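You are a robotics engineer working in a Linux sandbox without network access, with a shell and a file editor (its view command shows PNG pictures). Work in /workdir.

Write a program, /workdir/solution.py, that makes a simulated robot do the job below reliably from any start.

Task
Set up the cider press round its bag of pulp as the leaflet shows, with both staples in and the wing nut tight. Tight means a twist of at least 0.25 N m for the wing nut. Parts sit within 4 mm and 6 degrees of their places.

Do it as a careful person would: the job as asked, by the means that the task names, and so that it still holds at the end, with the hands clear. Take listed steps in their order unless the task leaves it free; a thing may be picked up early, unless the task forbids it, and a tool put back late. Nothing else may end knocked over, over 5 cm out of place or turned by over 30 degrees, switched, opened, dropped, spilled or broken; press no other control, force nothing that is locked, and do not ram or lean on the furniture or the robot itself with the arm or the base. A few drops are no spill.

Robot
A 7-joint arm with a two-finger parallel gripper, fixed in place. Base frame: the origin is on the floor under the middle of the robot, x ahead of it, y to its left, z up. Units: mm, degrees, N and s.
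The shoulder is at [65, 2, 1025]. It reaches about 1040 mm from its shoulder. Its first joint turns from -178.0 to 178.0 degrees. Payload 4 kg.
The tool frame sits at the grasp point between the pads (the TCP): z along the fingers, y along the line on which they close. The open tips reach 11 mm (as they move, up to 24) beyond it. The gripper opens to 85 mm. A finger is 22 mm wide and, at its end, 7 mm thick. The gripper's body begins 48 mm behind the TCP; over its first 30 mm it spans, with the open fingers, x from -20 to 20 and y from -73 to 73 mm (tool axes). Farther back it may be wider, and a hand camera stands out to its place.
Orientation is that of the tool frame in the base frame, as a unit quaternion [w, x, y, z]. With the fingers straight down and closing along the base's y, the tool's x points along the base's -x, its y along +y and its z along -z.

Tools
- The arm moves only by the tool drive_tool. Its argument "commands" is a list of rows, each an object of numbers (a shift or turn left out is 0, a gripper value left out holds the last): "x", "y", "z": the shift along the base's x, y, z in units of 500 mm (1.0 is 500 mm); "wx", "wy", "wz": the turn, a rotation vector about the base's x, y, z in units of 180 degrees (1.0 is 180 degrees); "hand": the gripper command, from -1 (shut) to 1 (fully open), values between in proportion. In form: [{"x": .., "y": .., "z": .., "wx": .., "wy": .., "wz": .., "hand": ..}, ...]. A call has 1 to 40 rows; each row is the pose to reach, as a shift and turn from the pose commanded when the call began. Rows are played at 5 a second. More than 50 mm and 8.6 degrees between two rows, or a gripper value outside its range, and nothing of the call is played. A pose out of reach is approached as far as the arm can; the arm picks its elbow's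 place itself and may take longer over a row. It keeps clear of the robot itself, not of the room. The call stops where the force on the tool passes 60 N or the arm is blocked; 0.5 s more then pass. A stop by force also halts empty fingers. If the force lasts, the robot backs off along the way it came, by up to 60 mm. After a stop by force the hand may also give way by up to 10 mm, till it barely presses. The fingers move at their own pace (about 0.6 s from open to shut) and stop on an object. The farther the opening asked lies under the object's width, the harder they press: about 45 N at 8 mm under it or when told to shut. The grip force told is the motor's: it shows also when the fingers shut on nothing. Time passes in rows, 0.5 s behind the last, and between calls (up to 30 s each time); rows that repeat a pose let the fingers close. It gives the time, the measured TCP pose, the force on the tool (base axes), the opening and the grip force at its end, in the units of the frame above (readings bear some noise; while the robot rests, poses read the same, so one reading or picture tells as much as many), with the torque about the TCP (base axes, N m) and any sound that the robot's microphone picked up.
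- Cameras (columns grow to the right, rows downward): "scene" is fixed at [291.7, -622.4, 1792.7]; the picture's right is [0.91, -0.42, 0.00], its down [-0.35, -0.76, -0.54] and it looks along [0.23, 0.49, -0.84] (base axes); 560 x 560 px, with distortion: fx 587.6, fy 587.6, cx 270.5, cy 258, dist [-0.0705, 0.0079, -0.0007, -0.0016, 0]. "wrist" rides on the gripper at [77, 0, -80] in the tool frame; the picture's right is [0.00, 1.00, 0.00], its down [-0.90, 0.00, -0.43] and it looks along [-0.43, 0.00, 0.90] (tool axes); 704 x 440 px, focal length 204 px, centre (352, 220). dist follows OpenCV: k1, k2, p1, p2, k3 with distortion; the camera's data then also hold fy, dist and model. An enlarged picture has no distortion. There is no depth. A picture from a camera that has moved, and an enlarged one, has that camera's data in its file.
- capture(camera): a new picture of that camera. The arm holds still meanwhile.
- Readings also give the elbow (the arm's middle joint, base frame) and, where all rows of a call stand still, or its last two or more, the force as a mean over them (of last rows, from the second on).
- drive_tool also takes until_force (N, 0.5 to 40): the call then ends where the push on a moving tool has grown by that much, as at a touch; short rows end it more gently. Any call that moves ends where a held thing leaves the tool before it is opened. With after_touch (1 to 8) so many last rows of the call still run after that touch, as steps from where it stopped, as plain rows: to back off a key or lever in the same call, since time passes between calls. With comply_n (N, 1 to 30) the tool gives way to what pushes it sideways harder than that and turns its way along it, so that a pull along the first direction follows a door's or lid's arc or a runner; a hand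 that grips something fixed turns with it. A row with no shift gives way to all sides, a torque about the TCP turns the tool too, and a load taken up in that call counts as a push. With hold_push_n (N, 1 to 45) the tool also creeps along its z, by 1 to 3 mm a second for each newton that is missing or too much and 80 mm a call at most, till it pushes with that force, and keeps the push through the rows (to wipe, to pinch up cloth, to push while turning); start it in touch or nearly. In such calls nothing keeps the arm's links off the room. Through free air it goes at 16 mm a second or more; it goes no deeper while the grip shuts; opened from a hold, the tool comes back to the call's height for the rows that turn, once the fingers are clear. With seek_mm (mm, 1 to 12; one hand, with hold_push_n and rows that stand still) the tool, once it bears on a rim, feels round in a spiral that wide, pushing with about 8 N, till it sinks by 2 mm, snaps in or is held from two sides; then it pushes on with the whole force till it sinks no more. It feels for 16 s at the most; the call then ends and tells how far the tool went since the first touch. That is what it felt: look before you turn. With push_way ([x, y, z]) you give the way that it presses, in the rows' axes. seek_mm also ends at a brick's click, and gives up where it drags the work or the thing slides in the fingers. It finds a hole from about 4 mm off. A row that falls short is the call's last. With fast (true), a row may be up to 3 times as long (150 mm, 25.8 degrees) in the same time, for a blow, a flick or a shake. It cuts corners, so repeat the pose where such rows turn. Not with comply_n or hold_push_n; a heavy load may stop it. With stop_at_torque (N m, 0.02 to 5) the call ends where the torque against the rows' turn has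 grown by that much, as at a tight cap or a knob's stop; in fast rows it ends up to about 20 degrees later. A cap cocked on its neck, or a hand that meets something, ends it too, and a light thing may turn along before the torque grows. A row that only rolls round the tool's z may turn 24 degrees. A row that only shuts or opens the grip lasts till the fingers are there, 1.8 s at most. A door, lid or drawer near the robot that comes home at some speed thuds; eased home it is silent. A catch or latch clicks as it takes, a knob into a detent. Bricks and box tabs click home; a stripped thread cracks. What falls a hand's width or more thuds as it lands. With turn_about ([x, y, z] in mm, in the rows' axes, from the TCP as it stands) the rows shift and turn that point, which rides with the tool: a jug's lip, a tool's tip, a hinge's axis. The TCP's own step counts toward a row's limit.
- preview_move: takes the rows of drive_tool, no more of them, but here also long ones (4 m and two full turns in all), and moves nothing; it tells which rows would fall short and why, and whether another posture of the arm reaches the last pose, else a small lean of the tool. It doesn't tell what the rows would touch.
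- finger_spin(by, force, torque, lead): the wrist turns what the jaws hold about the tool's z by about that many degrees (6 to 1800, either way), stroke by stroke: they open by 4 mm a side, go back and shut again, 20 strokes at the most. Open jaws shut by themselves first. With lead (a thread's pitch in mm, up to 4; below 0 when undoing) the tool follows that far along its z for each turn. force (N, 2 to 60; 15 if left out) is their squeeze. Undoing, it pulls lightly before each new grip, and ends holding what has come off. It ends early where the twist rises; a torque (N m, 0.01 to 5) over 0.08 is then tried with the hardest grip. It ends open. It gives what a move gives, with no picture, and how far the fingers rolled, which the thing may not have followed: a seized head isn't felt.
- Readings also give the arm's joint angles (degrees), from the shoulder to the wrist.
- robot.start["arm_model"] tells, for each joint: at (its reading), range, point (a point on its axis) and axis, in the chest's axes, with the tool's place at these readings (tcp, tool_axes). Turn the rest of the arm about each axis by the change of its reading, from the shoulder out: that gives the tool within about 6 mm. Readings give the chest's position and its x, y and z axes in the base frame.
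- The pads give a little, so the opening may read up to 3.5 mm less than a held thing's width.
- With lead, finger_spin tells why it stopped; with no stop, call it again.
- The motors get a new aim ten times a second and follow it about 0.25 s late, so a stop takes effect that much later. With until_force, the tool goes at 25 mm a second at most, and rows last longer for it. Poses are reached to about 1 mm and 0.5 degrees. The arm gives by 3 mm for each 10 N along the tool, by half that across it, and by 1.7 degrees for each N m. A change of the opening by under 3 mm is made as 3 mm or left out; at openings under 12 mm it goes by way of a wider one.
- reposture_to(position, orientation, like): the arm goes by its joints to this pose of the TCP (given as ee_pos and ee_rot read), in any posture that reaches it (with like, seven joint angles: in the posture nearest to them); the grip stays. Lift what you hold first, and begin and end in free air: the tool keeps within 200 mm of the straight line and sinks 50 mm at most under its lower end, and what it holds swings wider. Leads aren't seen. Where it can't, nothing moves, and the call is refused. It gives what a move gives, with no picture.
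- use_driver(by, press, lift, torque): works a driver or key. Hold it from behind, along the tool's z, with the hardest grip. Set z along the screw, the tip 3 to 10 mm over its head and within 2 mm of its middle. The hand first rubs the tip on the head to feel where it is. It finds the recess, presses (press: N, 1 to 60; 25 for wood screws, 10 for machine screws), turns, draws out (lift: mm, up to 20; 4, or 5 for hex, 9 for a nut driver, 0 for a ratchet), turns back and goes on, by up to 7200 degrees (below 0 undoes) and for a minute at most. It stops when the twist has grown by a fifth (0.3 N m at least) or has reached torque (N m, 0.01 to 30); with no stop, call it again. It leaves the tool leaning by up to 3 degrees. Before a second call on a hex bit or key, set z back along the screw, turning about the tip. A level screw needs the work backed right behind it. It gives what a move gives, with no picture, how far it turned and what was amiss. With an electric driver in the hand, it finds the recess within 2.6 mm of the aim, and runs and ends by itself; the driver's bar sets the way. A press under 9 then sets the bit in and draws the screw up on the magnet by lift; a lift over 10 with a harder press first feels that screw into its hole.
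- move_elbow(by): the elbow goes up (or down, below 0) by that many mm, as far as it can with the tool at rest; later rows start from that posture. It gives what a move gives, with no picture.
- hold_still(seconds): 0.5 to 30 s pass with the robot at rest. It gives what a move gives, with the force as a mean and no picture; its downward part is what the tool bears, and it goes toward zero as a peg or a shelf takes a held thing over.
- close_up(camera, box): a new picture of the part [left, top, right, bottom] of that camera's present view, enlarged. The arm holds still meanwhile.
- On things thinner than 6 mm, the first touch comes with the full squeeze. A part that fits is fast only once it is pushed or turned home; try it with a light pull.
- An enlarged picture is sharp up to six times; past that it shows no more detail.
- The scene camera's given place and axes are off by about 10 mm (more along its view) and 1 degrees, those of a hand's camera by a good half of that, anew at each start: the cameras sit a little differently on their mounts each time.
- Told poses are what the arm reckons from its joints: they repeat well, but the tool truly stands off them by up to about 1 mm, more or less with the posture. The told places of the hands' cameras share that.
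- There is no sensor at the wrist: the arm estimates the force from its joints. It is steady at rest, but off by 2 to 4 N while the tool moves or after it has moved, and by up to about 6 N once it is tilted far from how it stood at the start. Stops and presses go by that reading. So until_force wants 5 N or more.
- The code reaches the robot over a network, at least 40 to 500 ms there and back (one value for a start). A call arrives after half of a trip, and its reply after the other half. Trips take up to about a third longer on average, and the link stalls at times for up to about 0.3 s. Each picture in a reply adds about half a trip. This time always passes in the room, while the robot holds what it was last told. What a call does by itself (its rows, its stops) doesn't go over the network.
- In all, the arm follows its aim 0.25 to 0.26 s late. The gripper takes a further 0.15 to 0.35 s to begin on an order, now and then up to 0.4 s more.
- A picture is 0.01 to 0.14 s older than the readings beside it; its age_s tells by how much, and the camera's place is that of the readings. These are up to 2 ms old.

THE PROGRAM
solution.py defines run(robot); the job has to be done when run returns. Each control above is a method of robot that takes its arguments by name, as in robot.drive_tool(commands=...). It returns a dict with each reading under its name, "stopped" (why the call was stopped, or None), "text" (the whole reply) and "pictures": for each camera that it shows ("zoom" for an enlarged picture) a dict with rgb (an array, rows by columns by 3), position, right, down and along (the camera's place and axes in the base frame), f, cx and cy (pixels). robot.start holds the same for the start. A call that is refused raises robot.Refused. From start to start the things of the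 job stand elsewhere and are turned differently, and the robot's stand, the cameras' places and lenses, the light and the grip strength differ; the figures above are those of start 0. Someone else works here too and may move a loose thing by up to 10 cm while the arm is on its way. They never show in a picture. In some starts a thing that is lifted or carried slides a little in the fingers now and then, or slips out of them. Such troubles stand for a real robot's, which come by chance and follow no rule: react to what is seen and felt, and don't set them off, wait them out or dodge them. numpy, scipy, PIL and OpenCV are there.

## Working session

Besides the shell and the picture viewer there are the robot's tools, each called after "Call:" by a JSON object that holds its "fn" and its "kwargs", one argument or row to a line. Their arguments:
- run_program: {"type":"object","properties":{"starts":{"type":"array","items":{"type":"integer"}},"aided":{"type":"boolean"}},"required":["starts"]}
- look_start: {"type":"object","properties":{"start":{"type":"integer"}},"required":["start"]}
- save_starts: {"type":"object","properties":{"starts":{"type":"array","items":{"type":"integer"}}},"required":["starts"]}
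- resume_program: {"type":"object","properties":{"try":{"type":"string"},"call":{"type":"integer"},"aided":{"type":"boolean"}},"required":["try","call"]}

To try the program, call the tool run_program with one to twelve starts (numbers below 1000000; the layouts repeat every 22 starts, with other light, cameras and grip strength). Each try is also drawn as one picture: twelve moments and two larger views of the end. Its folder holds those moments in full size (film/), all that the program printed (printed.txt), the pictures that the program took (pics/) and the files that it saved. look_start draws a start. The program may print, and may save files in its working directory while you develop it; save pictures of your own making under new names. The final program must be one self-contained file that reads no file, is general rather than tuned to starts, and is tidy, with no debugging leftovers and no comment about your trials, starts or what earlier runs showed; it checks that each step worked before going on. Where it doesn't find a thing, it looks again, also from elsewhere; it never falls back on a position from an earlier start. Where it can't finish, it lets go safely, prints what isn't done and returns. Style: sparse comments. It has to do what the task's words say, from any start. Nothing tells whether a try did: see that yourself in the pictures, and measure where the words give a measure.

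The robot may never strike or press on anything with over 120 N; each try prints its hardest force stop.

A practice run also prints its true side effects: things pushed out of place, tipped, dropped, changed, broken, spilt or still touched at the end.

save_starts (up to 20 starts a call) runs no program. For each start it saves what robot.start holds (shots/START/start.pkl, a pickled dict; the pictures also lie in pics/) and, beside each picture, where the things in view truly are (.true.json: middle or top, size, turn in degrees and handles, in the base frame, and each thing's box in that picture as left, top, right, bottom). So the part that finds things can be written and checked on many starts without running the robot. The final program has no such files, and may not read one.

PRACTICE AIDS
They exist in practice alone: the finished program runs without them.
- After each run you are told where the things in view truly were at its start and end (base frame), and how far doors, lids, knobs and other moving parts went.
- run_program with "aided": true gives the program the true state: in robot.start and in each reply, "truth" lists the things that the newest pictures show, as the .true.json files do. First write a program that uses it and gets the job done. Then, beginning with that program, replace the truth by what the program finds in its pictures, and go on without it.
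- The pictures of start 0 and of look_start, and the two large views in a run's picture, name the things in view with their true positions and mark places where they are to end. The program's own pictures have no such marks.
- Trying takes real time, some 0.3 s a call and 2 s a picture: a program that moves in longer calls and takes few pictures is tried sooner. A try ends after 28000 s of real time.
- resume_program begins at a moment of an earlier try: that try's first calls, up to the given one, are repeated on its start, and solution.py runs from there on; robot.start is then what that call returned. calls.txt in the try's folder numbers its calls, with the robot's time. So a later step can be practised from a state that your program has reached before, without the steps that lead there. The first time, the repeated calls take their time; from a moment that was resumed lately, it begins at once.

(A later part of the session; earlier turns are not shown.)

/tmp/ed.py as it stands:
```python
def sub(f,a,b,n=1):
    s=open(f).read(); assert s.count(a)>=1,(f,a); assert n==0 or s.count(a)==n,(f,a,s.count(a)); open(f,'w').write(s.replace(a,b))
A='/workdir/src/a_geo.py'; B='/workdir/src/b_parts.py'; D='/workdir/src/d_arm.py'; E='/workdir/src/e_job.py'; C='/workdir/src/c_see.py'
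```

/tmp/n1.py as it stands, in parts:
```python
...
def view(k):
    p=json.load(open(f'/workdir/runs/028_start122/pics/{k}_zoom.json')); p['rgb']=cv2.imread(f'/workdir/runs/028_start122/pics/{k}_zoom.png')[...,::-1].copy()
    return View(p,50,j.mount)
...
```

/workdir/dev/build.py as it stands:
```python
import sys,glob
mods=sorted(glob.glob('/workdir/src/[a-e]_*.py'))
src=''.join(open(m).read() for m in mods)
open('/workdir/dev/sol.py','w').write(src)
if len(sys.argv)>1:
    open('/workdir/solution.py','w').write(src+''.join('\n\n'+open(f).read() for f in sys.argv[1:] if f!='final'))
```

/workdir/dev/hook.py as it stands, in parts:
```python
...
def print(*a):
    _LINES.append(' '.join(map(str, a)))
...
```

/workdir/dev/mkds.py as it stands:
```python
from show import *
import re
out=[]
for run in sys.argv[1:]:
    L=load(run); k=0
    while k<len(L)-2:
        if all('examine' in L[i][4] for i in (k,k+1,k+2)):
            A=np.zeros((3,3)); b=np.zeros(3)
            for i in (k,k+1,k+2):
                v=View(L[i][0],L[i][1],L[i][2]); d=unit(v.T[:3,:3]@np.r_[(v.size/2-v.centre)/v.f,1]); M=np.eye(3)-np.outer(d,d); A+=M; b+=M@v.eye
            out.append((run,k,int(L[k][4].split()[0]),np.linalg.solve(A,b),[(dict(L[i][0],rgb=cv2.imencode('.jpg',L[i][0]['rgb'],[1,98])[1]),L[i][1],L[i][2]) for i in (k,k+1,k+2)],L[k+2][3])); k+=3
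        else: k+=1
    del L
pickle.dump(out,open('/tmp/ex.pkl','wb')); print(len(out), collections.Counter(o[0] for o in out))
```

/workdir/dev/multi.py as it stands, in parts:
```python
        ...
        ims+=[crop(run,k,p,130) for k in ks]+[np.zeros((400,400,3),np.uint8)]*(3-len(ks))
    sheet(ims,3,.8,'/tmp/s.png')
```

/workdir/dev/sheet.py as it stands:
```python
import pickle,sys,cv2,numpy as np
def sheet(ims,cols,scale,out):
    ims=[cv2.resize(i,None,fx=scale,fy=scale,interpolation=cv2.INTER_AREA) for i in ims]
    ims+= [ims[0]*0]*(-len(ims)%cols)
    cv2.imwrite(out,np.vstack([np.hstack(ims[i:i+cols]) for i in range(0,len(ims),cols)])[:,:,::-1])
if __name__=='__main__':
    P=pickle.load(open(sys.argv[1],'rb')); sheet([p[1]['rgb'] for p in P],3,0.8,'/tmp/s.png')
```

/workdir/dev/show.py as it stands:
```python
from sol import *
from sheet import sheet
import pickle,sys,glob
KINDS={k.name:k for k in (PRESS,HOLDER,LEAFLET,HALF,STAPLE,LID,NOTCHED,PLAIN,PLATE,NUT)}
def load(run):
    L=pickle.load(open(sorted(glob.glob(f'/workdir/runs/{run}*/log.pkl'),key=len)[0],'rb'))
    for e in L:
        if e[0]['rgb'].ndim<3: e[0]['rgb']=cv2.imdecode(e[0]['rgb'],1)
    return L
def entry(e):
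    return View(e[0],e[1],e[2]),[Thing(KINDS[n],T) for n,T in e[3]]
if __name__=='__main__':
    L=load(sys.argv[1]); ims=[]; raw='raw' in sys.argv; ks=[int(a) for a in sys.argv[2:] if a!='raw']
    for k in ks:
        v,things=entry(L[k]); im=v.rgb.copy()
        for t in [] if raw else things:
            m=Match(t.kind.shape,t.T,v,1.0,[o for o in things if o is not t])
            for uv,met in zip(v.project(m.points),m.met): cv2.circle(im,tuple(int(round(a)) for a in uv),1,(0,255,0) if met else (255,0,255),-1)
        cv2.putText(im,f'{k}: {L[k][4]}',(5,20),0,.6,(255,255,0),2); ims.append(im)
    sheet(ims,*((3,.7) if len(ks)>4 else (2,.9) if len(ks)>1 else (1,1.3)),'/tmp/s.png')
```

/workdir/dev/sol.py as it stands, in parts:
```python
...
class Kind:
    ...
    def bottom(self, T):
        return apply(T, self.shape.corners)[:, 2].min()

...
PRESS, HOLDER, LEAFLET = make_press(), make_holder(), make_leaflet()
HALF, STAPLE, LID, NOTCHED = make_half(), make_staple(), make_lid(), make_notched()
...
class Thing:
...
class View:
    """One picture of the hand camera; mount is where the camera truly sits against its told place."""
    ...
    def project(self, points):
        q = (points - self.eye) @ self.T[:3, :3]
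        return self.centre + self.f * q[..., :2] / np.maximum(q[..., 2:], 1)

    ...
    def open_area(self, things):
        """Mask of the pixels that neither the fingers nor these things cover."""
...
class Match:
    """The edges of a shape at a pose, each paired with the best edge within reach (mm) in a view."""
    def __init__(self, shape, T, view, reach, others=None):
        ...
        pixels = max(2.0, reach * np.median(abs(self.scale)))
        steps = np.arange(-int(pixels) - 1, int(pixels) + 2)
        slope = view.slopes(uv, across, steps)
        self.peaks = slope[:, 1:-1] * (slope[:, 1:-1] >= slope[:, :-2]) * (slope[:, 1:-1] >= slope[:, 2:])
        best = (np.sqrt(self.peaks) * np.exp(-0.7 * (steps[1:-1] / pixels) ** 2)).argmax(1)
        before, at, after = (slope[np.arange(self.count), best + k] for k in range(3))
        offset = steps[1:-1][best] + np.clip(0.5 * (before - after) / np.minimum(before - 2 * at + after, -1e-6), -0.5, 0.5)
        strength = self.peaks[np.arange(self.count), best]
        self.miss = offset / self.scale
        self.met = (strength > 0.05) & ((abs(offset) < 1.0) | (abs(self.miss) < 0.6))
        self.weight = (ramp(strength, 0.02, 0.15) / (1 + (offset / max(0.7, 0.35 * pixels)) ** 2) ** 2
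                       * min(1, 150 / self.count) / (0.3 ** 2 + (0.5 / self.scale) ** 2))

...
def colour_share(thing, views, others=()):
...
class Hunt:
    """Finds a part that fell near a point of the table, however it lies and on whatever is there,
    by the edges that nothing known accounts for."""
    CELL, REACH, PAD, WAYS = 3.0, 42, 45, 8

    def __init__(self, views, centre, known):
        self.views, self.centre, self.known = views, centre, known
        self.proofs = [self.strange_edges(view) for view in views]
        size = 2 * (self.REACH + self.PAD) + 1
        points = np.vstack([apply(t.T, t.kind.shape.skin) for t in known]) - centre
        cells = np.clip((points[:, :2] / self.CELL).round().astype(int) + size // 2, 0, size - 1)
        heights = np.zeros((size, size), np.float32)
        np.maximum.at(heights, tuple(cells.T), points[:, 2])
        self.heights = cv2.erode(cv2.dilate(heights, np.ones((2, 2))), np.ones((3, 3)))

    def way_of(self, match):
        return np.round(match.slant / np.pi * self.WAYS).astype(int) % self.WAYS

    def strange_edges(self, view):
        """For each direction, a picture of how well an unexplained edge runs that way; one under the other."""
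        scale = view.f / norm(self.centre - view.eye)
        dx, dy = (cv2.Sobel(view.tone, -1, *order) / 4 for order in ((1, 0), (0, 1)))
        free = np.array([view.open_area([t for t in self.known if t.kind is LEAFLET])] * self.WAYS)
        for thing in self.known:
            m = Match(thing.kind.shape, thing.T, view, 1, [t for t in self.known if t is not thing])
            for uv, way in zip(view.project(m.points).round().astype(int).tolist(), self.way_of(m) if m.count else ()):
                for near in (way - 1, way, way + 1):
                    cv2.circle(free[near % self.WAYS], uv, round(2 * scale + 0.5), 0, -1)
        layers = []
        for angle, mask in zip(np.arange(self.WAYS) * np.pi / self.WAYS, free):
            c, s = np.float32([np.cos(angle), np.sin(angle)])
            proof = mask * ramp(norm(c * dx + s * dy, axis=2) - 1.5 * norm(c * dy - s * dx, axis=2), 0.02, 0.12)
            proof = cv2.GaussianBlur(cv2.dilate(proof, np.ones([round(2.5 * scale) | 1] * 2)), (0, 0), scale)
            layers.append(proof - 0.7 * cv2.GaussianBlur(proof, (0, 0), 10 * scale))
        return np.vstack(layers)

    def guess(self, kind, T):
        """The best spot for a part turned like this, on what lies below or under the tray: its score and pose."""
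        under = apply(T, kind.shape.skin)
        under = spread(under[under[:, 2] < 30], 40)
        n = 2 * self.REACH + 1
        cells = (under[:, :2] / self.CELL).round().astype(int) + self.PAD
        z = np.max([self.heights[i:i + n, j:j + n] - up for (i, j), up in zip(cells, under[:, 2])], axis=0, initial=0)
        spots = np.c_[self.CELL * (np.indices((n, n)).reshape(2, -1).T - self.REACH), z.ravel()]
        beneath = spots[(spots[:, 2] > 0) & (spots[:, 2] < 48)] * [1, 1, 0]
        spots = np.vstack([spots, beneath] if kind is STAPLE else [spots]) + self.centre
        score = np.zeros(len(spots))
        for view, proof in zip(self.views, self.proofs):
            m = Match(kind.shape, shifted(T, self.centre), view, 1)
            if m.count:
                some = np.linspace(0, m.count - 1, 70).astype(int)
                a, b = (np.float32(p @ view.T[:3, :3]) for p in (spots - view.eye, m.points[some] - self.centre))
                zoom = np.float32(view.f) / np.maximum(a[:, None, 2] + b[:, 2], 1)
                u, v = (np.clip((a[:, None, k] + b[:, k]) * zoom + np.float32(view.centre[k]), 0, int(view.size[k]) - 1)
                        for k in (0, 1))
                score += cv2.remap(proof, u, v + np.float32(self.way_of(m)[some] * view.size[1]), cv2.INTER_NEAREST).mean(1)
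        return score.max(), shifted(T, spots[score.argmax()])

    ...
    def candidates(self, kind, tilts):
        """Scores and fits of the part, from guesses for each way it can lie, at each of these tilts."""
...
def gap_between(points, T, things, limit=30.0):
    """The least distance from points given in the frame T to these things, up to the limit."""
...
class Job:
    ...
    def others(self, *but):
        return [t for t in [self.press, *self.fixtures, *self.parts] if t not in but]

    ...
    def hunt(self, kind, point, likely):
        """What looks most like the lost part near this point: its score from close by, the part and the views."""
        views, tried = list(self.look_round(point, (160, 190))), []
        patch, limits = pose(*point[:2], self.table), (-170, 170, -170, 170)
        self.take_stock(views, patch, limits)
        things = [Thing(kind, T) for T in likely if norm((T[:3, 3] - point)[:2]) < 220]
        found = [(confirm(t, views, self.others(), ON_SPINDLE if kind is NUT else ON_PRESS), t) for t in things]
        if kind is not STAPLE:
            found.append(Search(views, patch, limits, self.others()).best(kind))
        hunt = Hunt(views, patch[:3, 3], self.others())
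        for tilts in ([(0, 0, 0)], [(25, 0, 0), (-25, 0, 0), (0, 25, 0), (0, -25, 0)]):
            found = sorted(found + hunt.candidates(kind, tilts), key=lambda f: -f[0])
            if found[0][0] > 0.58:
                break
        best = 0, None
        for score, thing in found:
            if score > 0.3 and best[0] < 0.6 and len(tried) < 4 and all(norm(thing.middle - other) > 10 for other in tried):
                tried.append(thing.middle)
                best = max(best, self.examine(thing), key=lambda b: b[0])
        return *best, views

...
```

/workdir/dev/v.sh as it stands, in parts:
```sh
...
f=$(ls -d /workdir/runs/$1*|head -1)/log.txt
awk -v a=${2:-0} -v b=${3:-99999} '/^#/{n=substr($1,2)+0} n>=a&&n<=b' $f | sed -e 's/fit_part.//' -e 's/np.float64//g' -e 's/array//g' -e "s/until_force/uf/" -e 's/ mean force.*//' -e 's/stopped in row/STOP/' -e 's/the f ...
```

```bash
cd /workdir; cat > /tmp/e4.py <<'EOF'
exec(open('/tmp/ed.py').read())
sub(C, '''    CELL, REACH, PAD, WAYS = 3.0, 42, 45, 8

    def __init__(self, views, centre, known):
        self.views, self.centre, self.known = views, centre, known
        self.proofs = [self.strange_edges(view) for view in views]
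        size = 2 * (self.REACH + self.PAD) + 1
''','''    CELL, PAD, WAYS = 3.0, 45, 8

    def __init__(self, views, centre, known, reach):
        self.views, self.centre, self.known, self.reach = views, centre, known, round(reach / self.CELL)
        self.masks = [self.unexplained(view) for view in views]
        self.proofs = [self.strange_edges(view, masks) for view, masks in zip(views, self.masks)]
        size = 2 * (self.reach + self.PAD) + 1
''')
sub(C, '''    def strange_edges(self, view):
        """For each direction, a picture of how well an unexplained edge runs that way; one under the other."""
        scale = view.f / norm(self.centre - view.eye)
        dx, dy = (cv2.Sobel(view.tone, -1, *order) / 4 for order in ((1, 0), (0, 1)))
        free = np.array''','''    def unexplained(self, view):
        """For each direction, a mask of where no known thing has an edge that runs that way."""
        scale = view.f / norm(self.centre - view.eye)
        free = np.array''')
sub(C, '''        layers = []
        for angle, mask in zip(np.arange(self.WAYS) * np.pi / self.WAYS, free):
''','''        return free

    def strange_edges(self, view, masks):
        """For each direction, a picture of how well an unexplained edge runs that way; one under the other."""
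        scale, layers = view.f / norm(self.centre - view.eye), []
        dx, dy = (cv2.Sobel(view.tone, -1, *order) / 4 for order in ((1, 0), (0, 1)))
        for angle, mask in zip(np.arange(self.WAYS) * np.pi / self.WAYS, masks):
''')
sub(C, "n = 2 * self.REACH + 1", "n = 2 * self.reach + 1")
sub(C, ".T - self.REACH)", ".T - self.reach)")
sub(C, "        self.miss = offset / self.scale\n", "        self.miss, self.strength = offset / self.scale, strength\n")
sub(E, "Hunt(views, patch[:3, 3], self.others())", "Hunt(views, patch[:3, 3], self.others(), 126)")
EOF
python3 /tmp/e4.py; cd dev; python3 build.py; cat > t_ex.py <<'EOF'
from show import *
import time
TR={'035_start1':[(69,211,430,275),(214,256,452,256),(256,282,501,286)],'035_start19':[(70,111,365,-168),(130,217,560,-377),(217,243,632,-284)],
'035_start21':[(89,109,447,280)],'035_start3':[(69,111,416,-48),(111,139,599,-234),(142,181,508,-183),(181,207,600,-236)],
'036_start11':[(70,132,417,165),(92,115,447,-128),(133,158,417,162),(161,9999,433,101)],'036_start14':[(0,9999,60,622)],'036_start145':[(0,9999,516,-293)],
'036_start21':[(69,308,416,180),(311,9999,464,121)],'036_start5':[(0,9999,477,-72)],'037_start11':[(76,138,415,122),(139,165,423,128)],
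'037_start14':[(110,9999,146,549)],'037_start145':[(0,9999,522,-288)],'037_start2':[(88,189,543,-234),(189,214,675,-270),(217,239,690,-207)],
'037_start8':[(70,223,469,269),(227,733,554,250),(733,760,607,-140),(760,786,615,-178)]}
def label(run,n,c):
    return any(a<=n<=b and norm(c[:2]-[x,y])<45 for a,b,x,y in TR.get(run,[]))
def unpack(e):
    run,k,n,c,pics,state=e
    return [View(dict(p,rgb=cv2.imdecode(p['rgb'],1)),g,m) for p,g,m in pics],[Thing(KINDS[a],T) for a,T in state]
def feats(h,t):
    met,st,free=[],[],[]
    for v,mask in zip(h.views,h.masks):
        m=Match(t.kind.shape,t.T,v,1.0,h.known)
        if m.count:
            u,w=v.project(m.points).round().astype(int).T
            met+=list(m.met); st+=list(m.strength); free+=list(mask[h.way_of(m),w,u]>0)
    return np.array(met,bool),np.array(st),np.array(free,bool),colour_share(t,h.views,h.known)
if __name__=='__main__':
    D=pickle.load(open('/tmp/ex.pkl','rb')); part=int(sys.argv[1])
    sel=[i for i,e in enumerate(D) if label(e[0],e[2],e[3]) or i%4==0]; out=[]
    print(len(sel),sum(label(e[0],e[2],e[3]) for e in D),flush=True)
    for i in sel[part::2]:
        e=D[i]; views,known=unpack(e); t0=time.time()
        h=Hunt(views,np.r_[e[3][:2],known[0].T[2,3]],known,30)
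        found=sorted(h.candidates(STAPLE,[(0,0,0)]),key=lambda f:-f[0])
        out.append((i,e[0],e[2],e[3],label(e[0],e[2],e[3]),[(s,t.T,t.middle,t.lie,feats(h,t)) for s,t in found],time.time()-t0))
    pickle.dump(out,open(f'/tmp/exr{part}.pkl','wb'))
EOF
export OMP_NUM_THREADS=1; (python3 t_ex.py 0 & python3 t_ex.py 1; wait) 2>&1 | tail
```

```text
236 69
236 69
```

```bash
cd /workdir/dev; cat > t_ex2.py <<'EOF'
import pickle,numpy as np
np.set_printoptions(suppress=True,precision=2,linewidth=200)
R=pickle.load(open('/tmp/exr0.pkl','rb'))+pickle.load(open('/tmp/exr1.pkl','rb'))
ramp=lambda x,a,b:np.clip((x-a)/(b-a),0,1)
print(np.mean([r[-1] for r in R]))
F={'cur':lambda s,m,st,f,c:s,
 'strange':lambda s,m,st,f,c:(m&f).sum()/(f.sum()+0.3*(~f).sum()+10)*c**.5,
 'strange1':lambda s,m,st,f,c:(m&f).sum()/(len(f)+10)*c**.5,
 'strong':lambda s,m,st,f,c:((m&f)*ramp(st,.04,.15)).sum()/(f.sum()+0.3*(~f).sum()+10)*c**.5,
 'strong2':lambda s,m,st,f,c:((m&f)*ramp(st,.05,.25)).sum()/(f.sum()+0.3*(~f).sum()+10)*c**.5,
 'strong3':lambda s,m,st,f,c:((m&f)*ramp(st,.04,.15)).sum()/(f.sum()+0.6*(~f).sum()+10)*c**.5,
}
for name,fn in F.items():
    sc=[(max(fn(c[0],*c[4]) if c[0]>0.2 else 0 for c in r[5]),r[4]) for r in R]
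    T=np.sort([s for s,l in sc if l]); P=np.sort([s for s,l in sc if not l])[::-1]
    print(name,'\n true',T[:26],np.median(T).round(2),'\n phan',P[:16])
fn=F['strong']
rows=[]
for r in R:
    c=max(r[5],key=lambda c:fn(c[0],*c[4]) if c[0]>0.2 else 0); rows.append((fn(c[0],*c[4]),c[0],r[4],r[0],r[1],r[2],r[3].round(),c[2].round(),c[3]))
for x in sorted([x for x in rows if x[2]],key=lambda x:x[0])[:22]: print('T',*np.round(x[:2],2),*x[3:])
for x in sorted([x for x in rows if not x[2]],key=lambda x:-x[0])[:12]: print('P',*np.round(x[:2],2),*x[3:])
EOF
python3 t_ex2.py
```

```text
4.620573689371852
cur 
 true [0.3  0.33 0.35 0.37 0.38 0.38 0.4  0.42 0.42 0.43 0.43 0.43 0.44 0.45 0.45 0.46 0.46 0.47 0.47 0.48 0.48 0.49 0.49 0.5  0.51 0.51] 0.56 
 phan [0.77 0.74 0.67 0.65 0.64 0.62 0.62 0.62 0.61 0.61 0.6  0.59 0.59 0.59 0.58 0.58]
strange 
 true [0.16 0.21 0.22 0.23 0.25 0.25 0.25 0.28 0.28 0.28 0.29 0.3  0.31 0.31 0.32 0.32 0.33 0.33 0.34 0.35 0.35 0.36 0.36 0.39 0.42 0.43] 0.48 
 phan [0.74 0.63 0.61 0.6  0.59 0.58 0.58 0.58 0.53 0.5  0.48 0.48 0.48 0.48 0.48 0.48]
strange1 
 true [0.12 0.17 0.19 0.2  0.21 0.21 0.22 0.22 0.23 0.23 0.23 0.24 0.24 0.25 0.25 0.25 0.27 0.27 0.27 0.28 0.28 0.3  0.35 0.36 0.38 0.41] 0.47 
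 phan [0.74 0.59 0.58 0.58 0.55 0.55 0.54 0.48 0.48 0.47 0.44 0.44 0.43 0.43 0.43 0.43]
strong 
 true [0.11 0.17 0.18 0.18 0.18 0.18 0.19 0.19 0.19 0.19 0.19 0.21 0.22 0.22 0.22 0.24 0.25 0.25 0.25 0.26 0.26 0.27 0.27 0.31 0.33 0.37] 0.42 
 phan [0.59 0.58 0.54 0.51 0.5  0.49 0.48 0.48 0.47 0.45 0.43 0.43 0.42 0.41 0.41 0.4 ]
strong2 
 true [0.08 0.11 0.12 0.13 0.13 0.14 0.15 0.15 0.15 0.16 0.16 0.16 0.17 0.17 0.18 0.19 0.19 0.2  0.2  0.2  0.21 0.21 0.23 0.28 0.3  0.32] 0.38 
 phan [0.57 0.47 0.45 0.45 0.43 0.42 0.41 0.4  0.4  0.4  0.38 0.38 0.38 0.38 0.37 0.37]
strong3 
 true [0.1  0.15 0.15 0.16 0.16 0.16 0.17 0.17 0.18 0.18 0.18 0.18 0.19 0.19 0.21 0.21 0.23 0.23 0.23 0.23 0.24 0.25 0.25 0.3  0.31 0.36] 0.42 
 phan [0.58 0.52 0.51 0.48 0.48 0.48 0.48 0.48 0.47 0.42 0.41 0.39 0.39 0.38 0.38 0.37]
T 0.11 0.23 526 037_start2 227 [ 713. -184.  745.] [ 714. -168.  761.] 0
T 0.17 0.39 141 035_start3 196 [ 602. -206.  745.] [ 608. -205.  769.] 2
T 0.18 0.47 140 035_start3 170 [ 481. -204.  741.] [ 507. -203.  767.] 3
T 0.18 0.4 323 036_start21 280 [418. 182. 755.] [402. 183. 775.] 0
T 0.18 0.37 739 037_start8 775 [ 620. -149.  740.] [ 627. -148.  751.] 2
T 0.18 0.38 524 037_start2 161 [ 541. -251.  741.] [ 548. -260.  774.] 3
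T 0.19 0.32 13 035_start1 224 [459. 264. 742.] [465. 249. 750.] 1
T 0.19 0.29 136 035_start3 127 [ 601. -205.  748.] [ 607. -220.  751.] 1
T 0.19 0.33 112 035_start21 99 [448. 278. 770.] [450. 274. 813.] 3
T 0.19 0.51 135 035_start3 80 [421. -63. 752.] [407. -73. 764.] 0
T 0.19 0.21 738 037_start8 749 [ 621. -151.  740.] [ 626. -140.  760.] 3
T 0.21 0.45 143 036_start11 104 [ 451. -132.  771.] [ 449. -131.  813.] 3
T 0.22 0.39 109 035_start19 206 [ 548. -360.  746.] [ 531. -354.  765.] 0
T 0.22 0.57 15 035_start1 272 [517. 265. 748.] [512. 266. 764.] 3
T 0.22 0.53 142 036_start11 80 [400. 167. 742.] [397. 164. 753.] 1
T 0.24 0.49 399 037_start11 109 [406.  95. 738.] [415.  92. 759.] 2
T 0.25 0.28 12 035_start1 183 [431. 305. 743.] [432. 281. 761.] 0
T 0.25 0.39 400 037_start11 150 [415. 102. 741.] [425.  99. 761.] 3
T 0.25 0.45 678 037_start8 195 [472. 263. 762.] [475. 266. 780.] 3
T 0.26 0.29 144 036_start11 144 [401. 166. 750.] [377. 147. 768.] 0
T 0.26 0.43 110 035_start19 232 [ 634. -257.  741.] [ 627. -249.  766.] 0
T 0.27 0.52 525 037_start2 204 [ 692. -243.  750.] [ 685. -244.  764.] 3
P 0.59 0.6 560 037_start7 362 [733. 118. 746.] [733. 119. 748.] 1
P 0.58 0.74 396 037_start11 86 [399.  76. 744.] [406.  98. 742.] 1
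P 0.54 0.65 156 036_start11 265 [488.  29. 885.] [481.  46. 905.] 3
P 0.51 0.62 160 036_start11 302 [484.  81. 904.] [482.  51. 911.] 0
P 0.5 0.35 344 036_start21 481 [462.  74. 875.] [474.  97. 927.] 0
P 0.49 0.62 444 037_start11 533 [493.  25. 875.] [482.  53. 903.] 3
P 0.48 0.58 392 036_start8 250 [466. 183. 748.] [449. 176. 765.] 3
P 0.48 0.58 372 036_start8 85 [456. 172. 766.] [450. 175. 766.] 3
P 0.47 0.32 488 037_start145 89 [429. -89. 763.] [425. -61. 763.] 0
P 0.45 0.53 600 037_start7 745 [442. -31. 890.] [432.  -1. 906.] 3
P 0.43 0.58 356 036_start21 594 [848. 394. 750.] [856. 422. 747.] 1
P 0.43 0.51 568 037_start7 449 [430.  -7. 886.] [431.  -5. 907.] 3
```

```bash
cd /workdir/dev; sed -i 's/L\[k+2\]\[3\])); k+=3/L[k][3])); k+=3/' mkds.py; R="035_start1 035_start14 035_start145 035_start19 035_start21 035_start3 036_start11 036_start14 036_start145 036_start21 036_start5 036_start8 037_start11 037_start14 037_start145 037_start2 037_start7 037_start8"; python3 mkds.py $R >/dev/null; export OMP_NUM_THREADS=1; (python3 t_ex.py 0 & python3 t_ex.py 1; wait) 2>&1 | tail -3
```

```text
Still running in the background as job /tmp/bash_jobs.1000/b0f07cfbac77 (pid 13962).
```

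```bash
cd /workdir/dev; python3 t_ex2.py | grep -v "^strong[23]\|^strange1"
```

```text
4.830640879728026
cur 
 true [0.38 0.39 0.4  0.42 0.43 0.43 0.43 0.44 0.45 0.46 0.46 0.47 0.47 0.48 0.48 0.49 0.5  0.51 0.51 0.53 0.54 0.56 0.56 0.57 0.57 0.58] 0.6 
 phan [0.77 0.74 0.67 0.66 0.65 0.62 0.62 0.62 0.61 0.61 0.6  0.59 0.59 0.59 0.58 0.58]
strange 
 true [0.42 0.43 0.44 0.44 0.45 0.46 0.46 0.46 0.46 0.47 0.48 0.48 0.49 0.5  0.51 0.51 0.51 0.52 0.53 0.54 0.54 0.54 0.56 0.57 0.57 0.59] 0.6 
 phan [0.74 0.63 0.61 0.6  0.59 0.58 0.58 0.58 0.53 0.5  0.48 0.48 0.48 0.48 0.48 0.48]
 true [0.38 0.41 0.42 0.44 0.44 0.44 0.45 0.46 0.46 0.46 0.47 0.47 0.47 0.48 0.48 0.49 0.5  0.5  0.5  0.51 0.53 0.54 0.55 0.56 0.56 0.58] 0.59 
 phan [0.74 0.59 0.58 0.58 0.55 0.55 0.54 0.48 0.48 0.47 0.44 0.44 0.43 0.43 0.43 0.43]
strong 
 true [0.33 0.37 0.38 0.39 0.4  0.4  0.4  0.41 0.41 0.42 0.42 0.42 0.43 0.43 0.44 0.44 0.44 0.45 0.45 0.45 0.47 0.49 0.49 0.5  0.5  0.5 ] 0.53 
 phan [0.59 0.58 0.54 0.51 0.5  0.49 0.48 0.48 0.47 0.45 0.43 0.43 0.42 0.41 0.41 0.4 ]
 true [0.3  0.32 0.33 0.35 0.36 0.37 0.37 0.37 0.37 0.38 0.38 0.38 0.38 0.39 0.39 0.39 0.4  0.4  0.4  0.4  0.4  0.41 0.41 0.42 0.42 0.42] 0.48 
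 phan [0.57 0.47 0.45 0.45 0.43 0.42 0.41 0.4  0.4  0.4  0.38 0.38 0.38 0.38 0.37 0.37]
 true [0.3  0.36 0.38 0.38 0.39 0.4  0.4  0.4  0.41 0.42 0.42 0.42 0.42 0.42 0.42 0.43 0.44 0.44 0.44 0.45 0.47 0.48 0.49 0.49 0.49 0.5 ] 0.53 
 phan [0.58 0.52 0.51 0.48 0.48 0.48 0.48 0.48 0.47 0.42 0.41 0.39 0.39 0.38 0.38 0.37]
T 0.33 0.4 346 036_start21 499 [503. 100. 904.] [505.  77. 869.] 3
T 0.37 0.42 693 037_start8 348 [556. 237. 769.] [543. 249. 773.] 3
T 0.38 0.36 733 037_start8 687 [550. 260. 774.] [553. 250. 753.] 1
T 0.39 0.47 143 036_start11 104 [ 451. -132.  771.] [ 449. -130.  803.] 3
T 0.4 0.23 728 037_start8 650 [548. 248. 759.] [553. 249. 749.] 1
T 0.4 0.44 679 037_start8 237 [549. 248. 765.] [544. 247. 766.] 0
T 0.4 0.43 691 037_start8 335 [548. 250. 760.] [544. 248. 770.] 0
T 0.41 0.47 699 037_start8 402 [543. 259. 778.] [546. 250. 766.] 3
T 0.41 0.48 692 037_start8 341 [540. 246. 769.] [544. 246. 769.] 0
T 0.42 0.46 697 037_start8 389 [545. 248. 771.] [545. 244. 767.] 0
T 0.42 0.43 734 037_start8 694 [540. 254. 768.] [544. 247. 771.] 0
T 0.42 0.35 731 037_start8 669 [543. 232. 747.] [544. 245. 774.] 0
T 0.43 0.53 302 036_start21 99 [420. 182. 781.] [416. 181. 757.] 1
T 0.43 0.48 680 037_start8 243 [550. 239. 768.] [545. 246. 764.] 0
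T 0.44 0.46 696 037_start8 382 [553. 249. 758.] [546. 243. 765.] 0
T 0.44 0.49 732 037_start8 681 [558. 263. 783.] [544. 248. 765.] 0
T 0.44 0.51 112 035_start21 99 [448. 278. 770.] [447. 281. 799.] 3
T 0.45 0.4 524 037_start2 161 [ 541. -251.  741.] [ 529. -242.  761.] 3
T 0.45 0.6 343 036_start21 475 [462. 110. 828.] [469.  93. 891.] 2
T 0.45 0.62 325 036_start21 327 [445. 126. 782.] [478.  97. 909.] 3
T 0.47 0.38 12 035_start1 183 [431. 305. 743.] [427. 306. 745.] 1
T 0.49 0.57 323 036_start21 280 [418. 182. 755.] [416. 180. 758.] 1
P 0.59 0.6 560 037_start7 362 [733. 118. 746.] [733. 119. 748.] 1
P 0.58 0.74 396 037_start11 86 [399.  76. 744.] [406.  98. 742.] 1
P 0.54 0.65 156 036_start11 265 [488.  29. 885.] [481.  46. 905.] 3
P 0.51 0.62 160 036_start11 302 [484.  81. 904.] [482.  51. 911.] 0
P 0.5 0.35 344 036_start21 481 [462.  74. 875.] [474.  97. 927.] 0
P 0.49 0.62 444 037_start11 533 [493.  25. 875.] [482.  53. 903.] 3
P 0.48 0.58 392 036_start8 250 [466. 183. 748.] [449. 176. 765.] 3
P 0.48 0.58 372 036_start8 85 [456. 172. 766.] [450. 175. 766.] 3
P 0.47 0.32 488 037_start145 89 [429. -89. 763.] [425. -61. 763.] 0
P 0.45 0.53 600 037_start7 745 [442. -31. 890.] [432.  -1. 906.] 3
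P 0.43 0.58 356 036_start21 594 [848. 394. 750.] [856. 422. 747.] 1
P 0.43 0.51 568 037_start7 449 [430.  -7. 886.] [431.  -5. 907.] 3
```

```bash
cd /workdir/dev; cat > t_ex3.py <<'EOF'
from t_ex import *
D=pickle.load(open('/tmp/ex.pkl','rb'))
R={r[0]:r for r in pickle.load(open('/tmp/exr0.pkl','rb'))+pickle.load(open('/tmp/exr1.pkl','rb'))}
fn=lambda s,m,st,f,c:((m&f)*ramp(st,.04,.15)).sum()/(f.sum()+0.3*(~f).sum()+10)*c**.5
ims=[]
for i in map(int,sys.argv[1:]):
    views,known=unpack(D[i]); c=max(R[i][5],key=lambda c:fn(c[0],*c[4]) if c[0]>0.2 else 0)
    for v in views[:2]:
        im=v.rgb.copy()
        for t in known:
            m=Match(t.kind.shape,t.T,v,1.0,[o for o in known if o is not t])
            for uv in v.project(m.points): cv2.circle(im,tuple(int(round(a)) for a in uv),1,(0,255,255),-1)
        m=Match(STAPLE.shape,c[1],v,1.0,known)
        for uv,met in zip(v.project(m.points),m.met): cv2.circle(im,tuple(int(round(a)) for a in uv),2,(0,255,0) if met else (255,0,255),-1)
        im=im[:,132:572].copy(); cv2.putText(im,str(i),(5,25),0,.9,(255,255,0),2); ims.append(im)
sheet(ims,4,.62,'/tmp/s.png')
EOF
python3 t_ex3.py 560 156 392 488 356 693 524 143
```

```text
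(no output)
```

View /tmp/s.png

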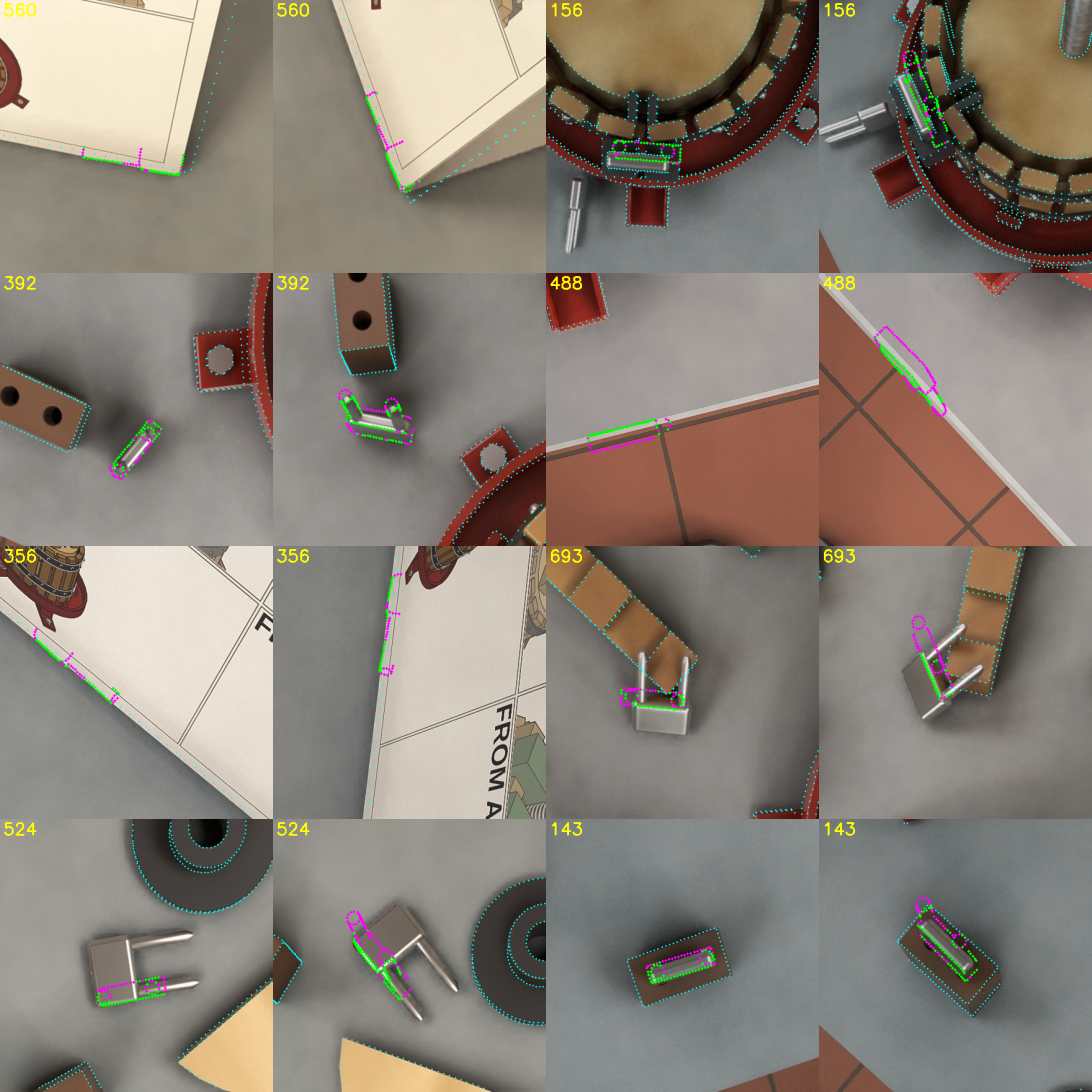

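```bash
cd /workdir; cat > /tmp/e5.py <<'EOF'
exec(open('/tmp/ed.py').read())
sub(C, '''        free = np.array([view.open_area([t for t in self.known if t.kind is LEAFLET])] * self.WAYS)
''','''        plain = view.open_area([t for t in self.known if t.kind in (LEAFLET, STAPLE)])
        free = np.array([cv2.erode(plain, np.ones([round(4 * scale) | 1] * 2))] * self.WAYS)
''')
EOF
python3 /tmp/e5.py; cd dev; python3 build.py; cat > t_ex4.py <<'EOF'
from t_ex import *
TR['037_start11'][0]=(76,138,410,100); TR['036_start8']=[(0,9999,450,176)]
D=pickle.load(open('/tmp/ex.pkl','rb')); part=int(sys.argv[1]); out=[]
for r in pickle.load(open(f'/tmp/exr{part}.pkl','rb')):
    e=D[r[0]]; views,known=unpack(e); h=Hunt(views,np.r_[e[3][:2],known[0].T[2,3]],known,30); cs=[]
    for c in sorted(r[5],key=lambda c:-c[0])[:10]:
        t=Thing(STAPLE,c[1]); n=sum(Match(STAPLE.shape,t.T,v,1).count for v in views)
        gap=min(gap_between(STAPLE.shape.skin,t.T,known),STAPLE.bottom(t.T)-h.centre[2])
        cs.append((*c[:4],(*feats(h,t),n,ramp(abs(gap),9,4))))
    out.append((*r[:4],label(e[0],e[2],e[3]),cs,0))
pickle.dump(out,open(f'/tmp/exs{part}.pkl','wb'))
EOF
export OMP_NUM_THREADS=1; (python3 t_ex4.py 0 & python3 t_ex4.py 1; wait) 2>&1 | tail -3
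cat > t_ex2.py <<'EOF'
import pickle,numpy as np
np.set_printoptions(suppress=True,precision=2,linewidth=200)
R=pickle.load(open('/tmp/exs0.pkl','rb'))+pickle.load(open('/tmp/exs1.pkl','rb'))
R=[r for r in R if not (r[1]=='037_start8' and 227<r[2]<733 or r[1]=='036_start21' and r[2]>311)]
ramp=lambda x,a,b:np.clip((x-a)/(b-a),0,1)
F={'cur':lambda s,m,st,f,c,n,g:s,
 'all':lambda s,m,st,f,c,n,g:(m&f).sum()/(n+10)*c**.5*g,
 'half':lambda s,m,st,f,c,n,g:(m&f).sum()/((n+f.sum())/2+10)*c**.5*g,
 'halfstrong':lambda s,m,st,f,c,n,g:((m&f)*ramp(st,.03,.1)).sum()/((n+f.sum())/2+10)*c**.5*g,
}
for name,fn in F.items():
    sc=[(max(fn(c[0],*c[4]) for c in r[5]),r[4]) for r in R]
    T=np.sort([s for s,l in sc if l]); P=np.sort([s for s,l in sc if not l])[::-1]
    print(name,'\n true',T[:22],np.median(T).round(2),len(T),'\n phan',P[:16])
fn=F['half']
rows=[]
for r in R:
    c=max(r[5],key=lambda c:fn(c[0],*c[4])); rows.append((fn(c[0],*c[4]),c[0],r[4],r[0],r[1],r[2],r[3].round(),c[2].round(),c[3]))
for x in sorted([x for x in rows if x[2]],key=lambda x:x[0])[:12]: print('T',*np.round(x[:2],2),*x[3:])
for x in sorted([x for x in rows if not x[2]],key=lambda x:-x[0])[:8]: print('P',*np.round(x[:2],2),*x[3:])
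print([(round(c[0],2),round(fn(c[0],*c[4]),2),c[3],c[2].round()) for r in R if r[0]==524 for c in r[5]])
EOF
python3 t_ex2.py | sed 's/np.float64//g; s/array//g'
```

```text
cur 
 true [0.39 0.45 0.47 0.5  0.51 0.53 0.54 0.56 0.56 0.57 0.57 0.58 0.58 0.58 0.58 0.59 0.59 0.59 0.59 0.59 0.6  0.6 ] 0.61 56 
 phan [0.77 0.65 0.62 0.62 0.61 0.61 0.6  0.56 0.56 0.56 0.55 0.55 0.55 0.54 0.54 0.54]
all 
 true [0.39 0.41 0.42 0.44 0.44 0.48 0.49 0.5  0.52 0.53 0.53 0.54 0.55 0.55 0.56 0.56 0.56 0.57 0.58 0.58 0.58 0.58] 0.59 56 
 phan [0.46 0.45 0.42 0.41 0.4  0.37 0.37 0.37 0.37 0.37 0.36 0.36 0.36 0.35 0.35 0.35]
half 
 true [0.39 0.44 0.45 0.46 0.5  0.5  0.53 0.53 0.54 0.55 0.55 0.56 0.56 0.56 0.57 0.57 0.58 0.58 0.58 0.59 0.59 0.59] 0.6 56 
 phan [0.48 0.46 0.46 0.45 0.43 0.42 0.42 0.41 0.41 0.41 0.41 0.41 0.41 0.4  0.4  0.39]
halfstrong 
 true [0.37 0.41 0.42 0.42 0.46 0.49 0.5  0.51 0.51 0.52 0.52 0.52 0.53 0.53 0.54 0.54 0.54 0.54 0.54 0.54 0.55 0.55] 0.57 56 
 phan [0.44 0.43 0.42 0.4  0.4  0.39 0.38 0.37 0.37 0.37 0.36 0.36 0.36 0.36 0.35 0.35]
T 0.39 0.39 12 035_start1 183 [431. 305. 743.] [433. 316. 767.] 0
T 0.44 0.45 524 037_start2 161 [ 541. -251.  741.] [ 531. -272.  747.] 1
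T 0.45 0.51 112 035_start21 99 [448. 278. 770.] [447. 281. 799.] 3
T 0.46 0.47 143 036_start11 104 [ 451. -132.  771.] [ 449. -130.  803.] 3
T 0.5 0.53 302 036_start21 99 [420. 182. 781.] [416. 181. 757.] 1
T 0.5 0.5 140 035_start3 170 [ 481. -204.  741.] [ 507. -184.  740.] 1
T 0.53 0.62 364 036_start5 88 [484. -63. 786.] [478. -72. 789.] 2
T 0.53 0.67 367 036_start5 113 [483. -68. 773.] [484. -64. 773.] 0
T 0.54 0.54 286 036_start145 181 [ 520. -307.  774.] [ 516. -293.  755.] 2
T 0.55 0.59 675 037_start8 175 [472. 274. 752.] [472. 273. 753.] 2
T 0.55 0.57 323 036_start21 280 [418. 182. 755.] [416. 180. 758.] 1
T 0.56 0.57 677 037_start8 188 [473. 284. 767.] [471. 273. 756.] 2
P 0.48 0.54 80 035_start14 638 [419. 484. 897.] [420. 493. 897.] 3
P 0.46 0.62 444 037_start11 533 [493.  25. 875.] [482.  53. 903.] 3
P 0.46 0.53 116 035_start21 144 [447.  90. 789.] [461. 100. 887.] 0
P 0.45 0.45 488 037_start145 89 [429. -89. 763.] [425. -93. 769.] 0
P 0.43 0.47 452 037_start11 601 [657.  51. 871.] [648.  51. 895.] 2
P 0.42 0.42 388 036_start8 218 [377.  54. 759.] [381.  85. 755.] 2
P 0.42 0.51 52 035_start14 378 [423. 495. 870.] [416. 498. 897.] 3
P 0.41 0.47 8 035_start1 149 [574.  31. 904.] [596.  42. 891.] 0
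[((0.45), (0.44), 1, ([ 531., -272.,  747.])), ((0.4), (0.4), 1, ([ 548., -224.,  751.])), ((0.4), (0.4), 3, ([ 529., -242.,  761.])), ((0.36), (0.36), 3, ([ 529., -242.,  761.])), ((0.35), (0.35), 0, ([ 524., -253.,  761.])), ((0.29), (0.29), 2, ([ 534., -223.,  758.])), ((0.27), (0.27), 1, ([ 551., -240.,  746.])), ((0.11), (0.11), 1, ([ 537., -249.,  742.])), ((0.05), (0.05), 0, ([ 551., -256.,  758.])), ((0.0), (0.0), 0, ([ 525., -241.,  781.]))]
```

```bash
cd /workdir/dev; grep -E "^#(9[3-7]|26[4-6]|27[2-4]) " ../runs/036_start14/log.txt | sed 's/F\[.*gap/gap/' | cut -c1-230;  grep -E "^#(80|81|82) " ../runs/036_start21/log.txt | sed 's/F\[.*gap/gap/' | cut -c1-230; grep -n "def aloft" -A32 ../src/e_job.py; grep -n "def viewpoint" -B9 -A5 ../src/d_arm.py; sed -n '/def work/,$p' ../src/e_job.py
```

```text
#93 pic36 d_lost/hunt/examine/look_round/look_down
#94 t235 xamine/look_round/look_down/travel/go/go n14  p[ 388.1  368.1 1067.2] gap 26.0 gf 0.1 q[ 39  27   7  71 -23  88  93]  mean force: [-0.33, -0.08, 0.98]
#95 pic37 d_lost/hunt/examine/look_round/look_down
#96 t241 xamine/look_round/look_down/travel/go/go n22  p[ 147.6  485.9 1067.2] gap 26.0 gf 0.1 q[ 95  27   7  70  16  86 -82] stopped in row 21: the arm was blocked (arm near the robot's body); the commanded pose is now the measur
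#97 t243 work/back_off n4  p[ 148.1  485.7 1067.4] gap 26.0 gf 0.0 q[ 95  27   7  70  16  86 -82]  mean force: [0.65, 1.32, 0.0] stops so far: 1
#264 pic115 d_lost/hunt/examine/look_round/look_down
#265 t701 amine/look_round/look_down/travel/unwind n0 {'by': 250} p[ -51.6  400.5 1052.5] gap 26.0 gf 0.1 q[  87   26  -52   86   37   91 -115]  out of reach, approached as far as the arm can: row 1 stops so far: 1
#266 t702 amine/look_round/look_down/travel/unwind n5  p[ -51.2  401.  1102.5] gap 26.0 gf 0.0 q[  86   25  -54   78   38   99 -112]  stops so far: 1
#272 t719 xamine/look_round/look_down/travel/go/go n7  p[ 158.4  318.5 1037.9] gap 26.0 gf 0.1 q[ 59  17  -4  92 -11  88  97]  mean force: [0.01, 1.3, 1.75] stops so far: 1
#273 pic117 d_lost/hunt/examine/look_round/look_down
#274 t728 xamine/look_round/look_down/travel/go/go n23  p[ -82.3  301.2 1037.5] gap 26.0 gf 0.1 q[ 82  27 -63  91  27  95 -94]  out of reach, approached as far as the arm can: row 18 (row 18: the arm would meet the robot's body; s
#80 t214 xamine/look_round/look_down/travel/go/go n14  p[ 434.6   34.3 1042. ] gap 25.9 gf 0.0 q[ -5  14   8  95 -21  80 104]  mean force: [-1.36, 0.39, 0.04]
#81 pic31 d_lost/hunt/examine/look_round/look_down
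#82 t219 xamine/look_round/look_down/travel/go/go n22  p[ 315.   277.7 1042.4] gap 25.9 gf 0.1 q[102  18  52  96   6  76 -83] stopped in row 21: the arm was blocked (arm near the robot's body); the commanded pose is now the measur
398:    def aloft(self, T):
399-        """This pose, raised and drawn in so that the hand and its load pass over everything."""
400-        points = hand_shape(40).corners
401-        if self.held:
402-            points = np.vstack([points, apply(inv(self.grip.T), self.held.kind.shape.corners)])
403-        rise = self.table + SPINDLE_TOP + 28 - apply(T, points)[:, 2].min()
404-        return self.arm.pulled_in(shifted(T, max(0, rise) * UP), self.arm.bearing(self.press.T[:3, 3])[1] + 110)
405-
406-    def go(self, *goals, **options):
407-        try:
408-            self.arm.go(*goals, **options)
409-        finally:
410-            self.check_hold()
411-
412-    def travel(self, goal, **options):
413-        arm = self.arm
414-        self.unwind(goal, 48)
415-        self.go(self.aloft(arm.T), self.aloft(goal), goal, **options)
416-
417-    def unwind(self, goal, limit):
418-        """Raises a sagging elbow and, if the joints have still strayed past the limit, takes a new posture."""
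419-        arm = self.arm
420-        arm.raise_elbow()
421-        if arm.contortion > limit:
422-            arm.move(arm.pulled_in(shifted(self.aloft(arm.T), 50 * UP)))
423-            for T in (goal, arm.from_polar(arm.bearing(arm.T[:3, 3])[0], 480, self.table + 380)):
424-                with contextlib.suppress(Trouble):
425-                    arm.reposture(arm.pulled_in(shifted(self.aloft(T), 50 * UP)))
426-                    break
427-        self.check_hold()
428-
429-    def clear_height(self, T, margin):
430-        """The least height for the tool, at this spot and turn, from which on hand and load keep clear of everything."""
88-
89-    def pulled_in(self, T, limit=np.inf):
90-        """The nearest pose toward the shoulder that is in reach and within this radius."""
91-        azimuth, radius = self.bearing(T[:3, 3])
92-        for step in np.arange(max(0, radius - limit), 400, 4):
93-            if self.posture(shifted(T, -step * level(azimuth)), 180):
94-                return shifted(T, -step * level(azimuth))
95-        return T
96-
97:    def viewpoint(self, centre, distance, sideways=0.0, inward=0.0, twist=0.0):
98-        """A pose from which the hand camera sees this point clear of the fingers."""
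99-        R = self.from_polar(self.bearing(centre)[0], 0, 0, sideways, inward, twist)[:3, :3]
100-        return self.pulled_in(frame(R, centre - R @ (CAMERA[:3, 3] + distance * unit([-0.1, 0, 1]))))
101-
102-    def leg(self, A, B, step, turn):
    def work(self):
        """Fits part after part, trying afresh after every trouble."""
        left, failures, moves = len(STEPS), 0, 0
        while self.to_do():
            if len(self.to_do()) < left:
                left, failures, moves, self.repairs = len(self.to_do()), 0, 0, 0
                self.faults.clear()
            if (moves := moves + 1) > 40:
                raise DeadEnd('it takes too many moves')
            try:
                self.advance(self.to_do()[0], failures)
            except Trouble as trouble:
                if isinstance(trouble, DeadEnd) or (failures := failures + 1) > 12:
                    raise
                with contextlib.suppress(Trouble):
                    self.back_off()

    def withdraw(self):
        """Lets go of whatever is held, on a free spot if it can, and lifts the hand clear."""
        for step in (self.back_off, self.put_down, self.let_go, self.rise):
            with contextlib.suppress(Trouble):
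                step()

    def let_go(self):
        if self.held:
            self.arm.move(shifted(self.arm.T, (self.table - self.arm.T[2, 3]) * UP), step=6, until_force=8)
            self.release()

    def rise(self):
        self.go(self.aloft(self.arm.T))


def run(robot):
    job = Job(robot)
    try:
        job.find_press()
        job.survey()
        job.find_holders()
        job.work()
        job.rise()
    except Trouble as why:
        if job.press:
            job.withdraw()
        print(f'Stopped: {why}. Not fitted:', ', '.join(kind.name for kind in job.to_do()) or 'nothing')
```

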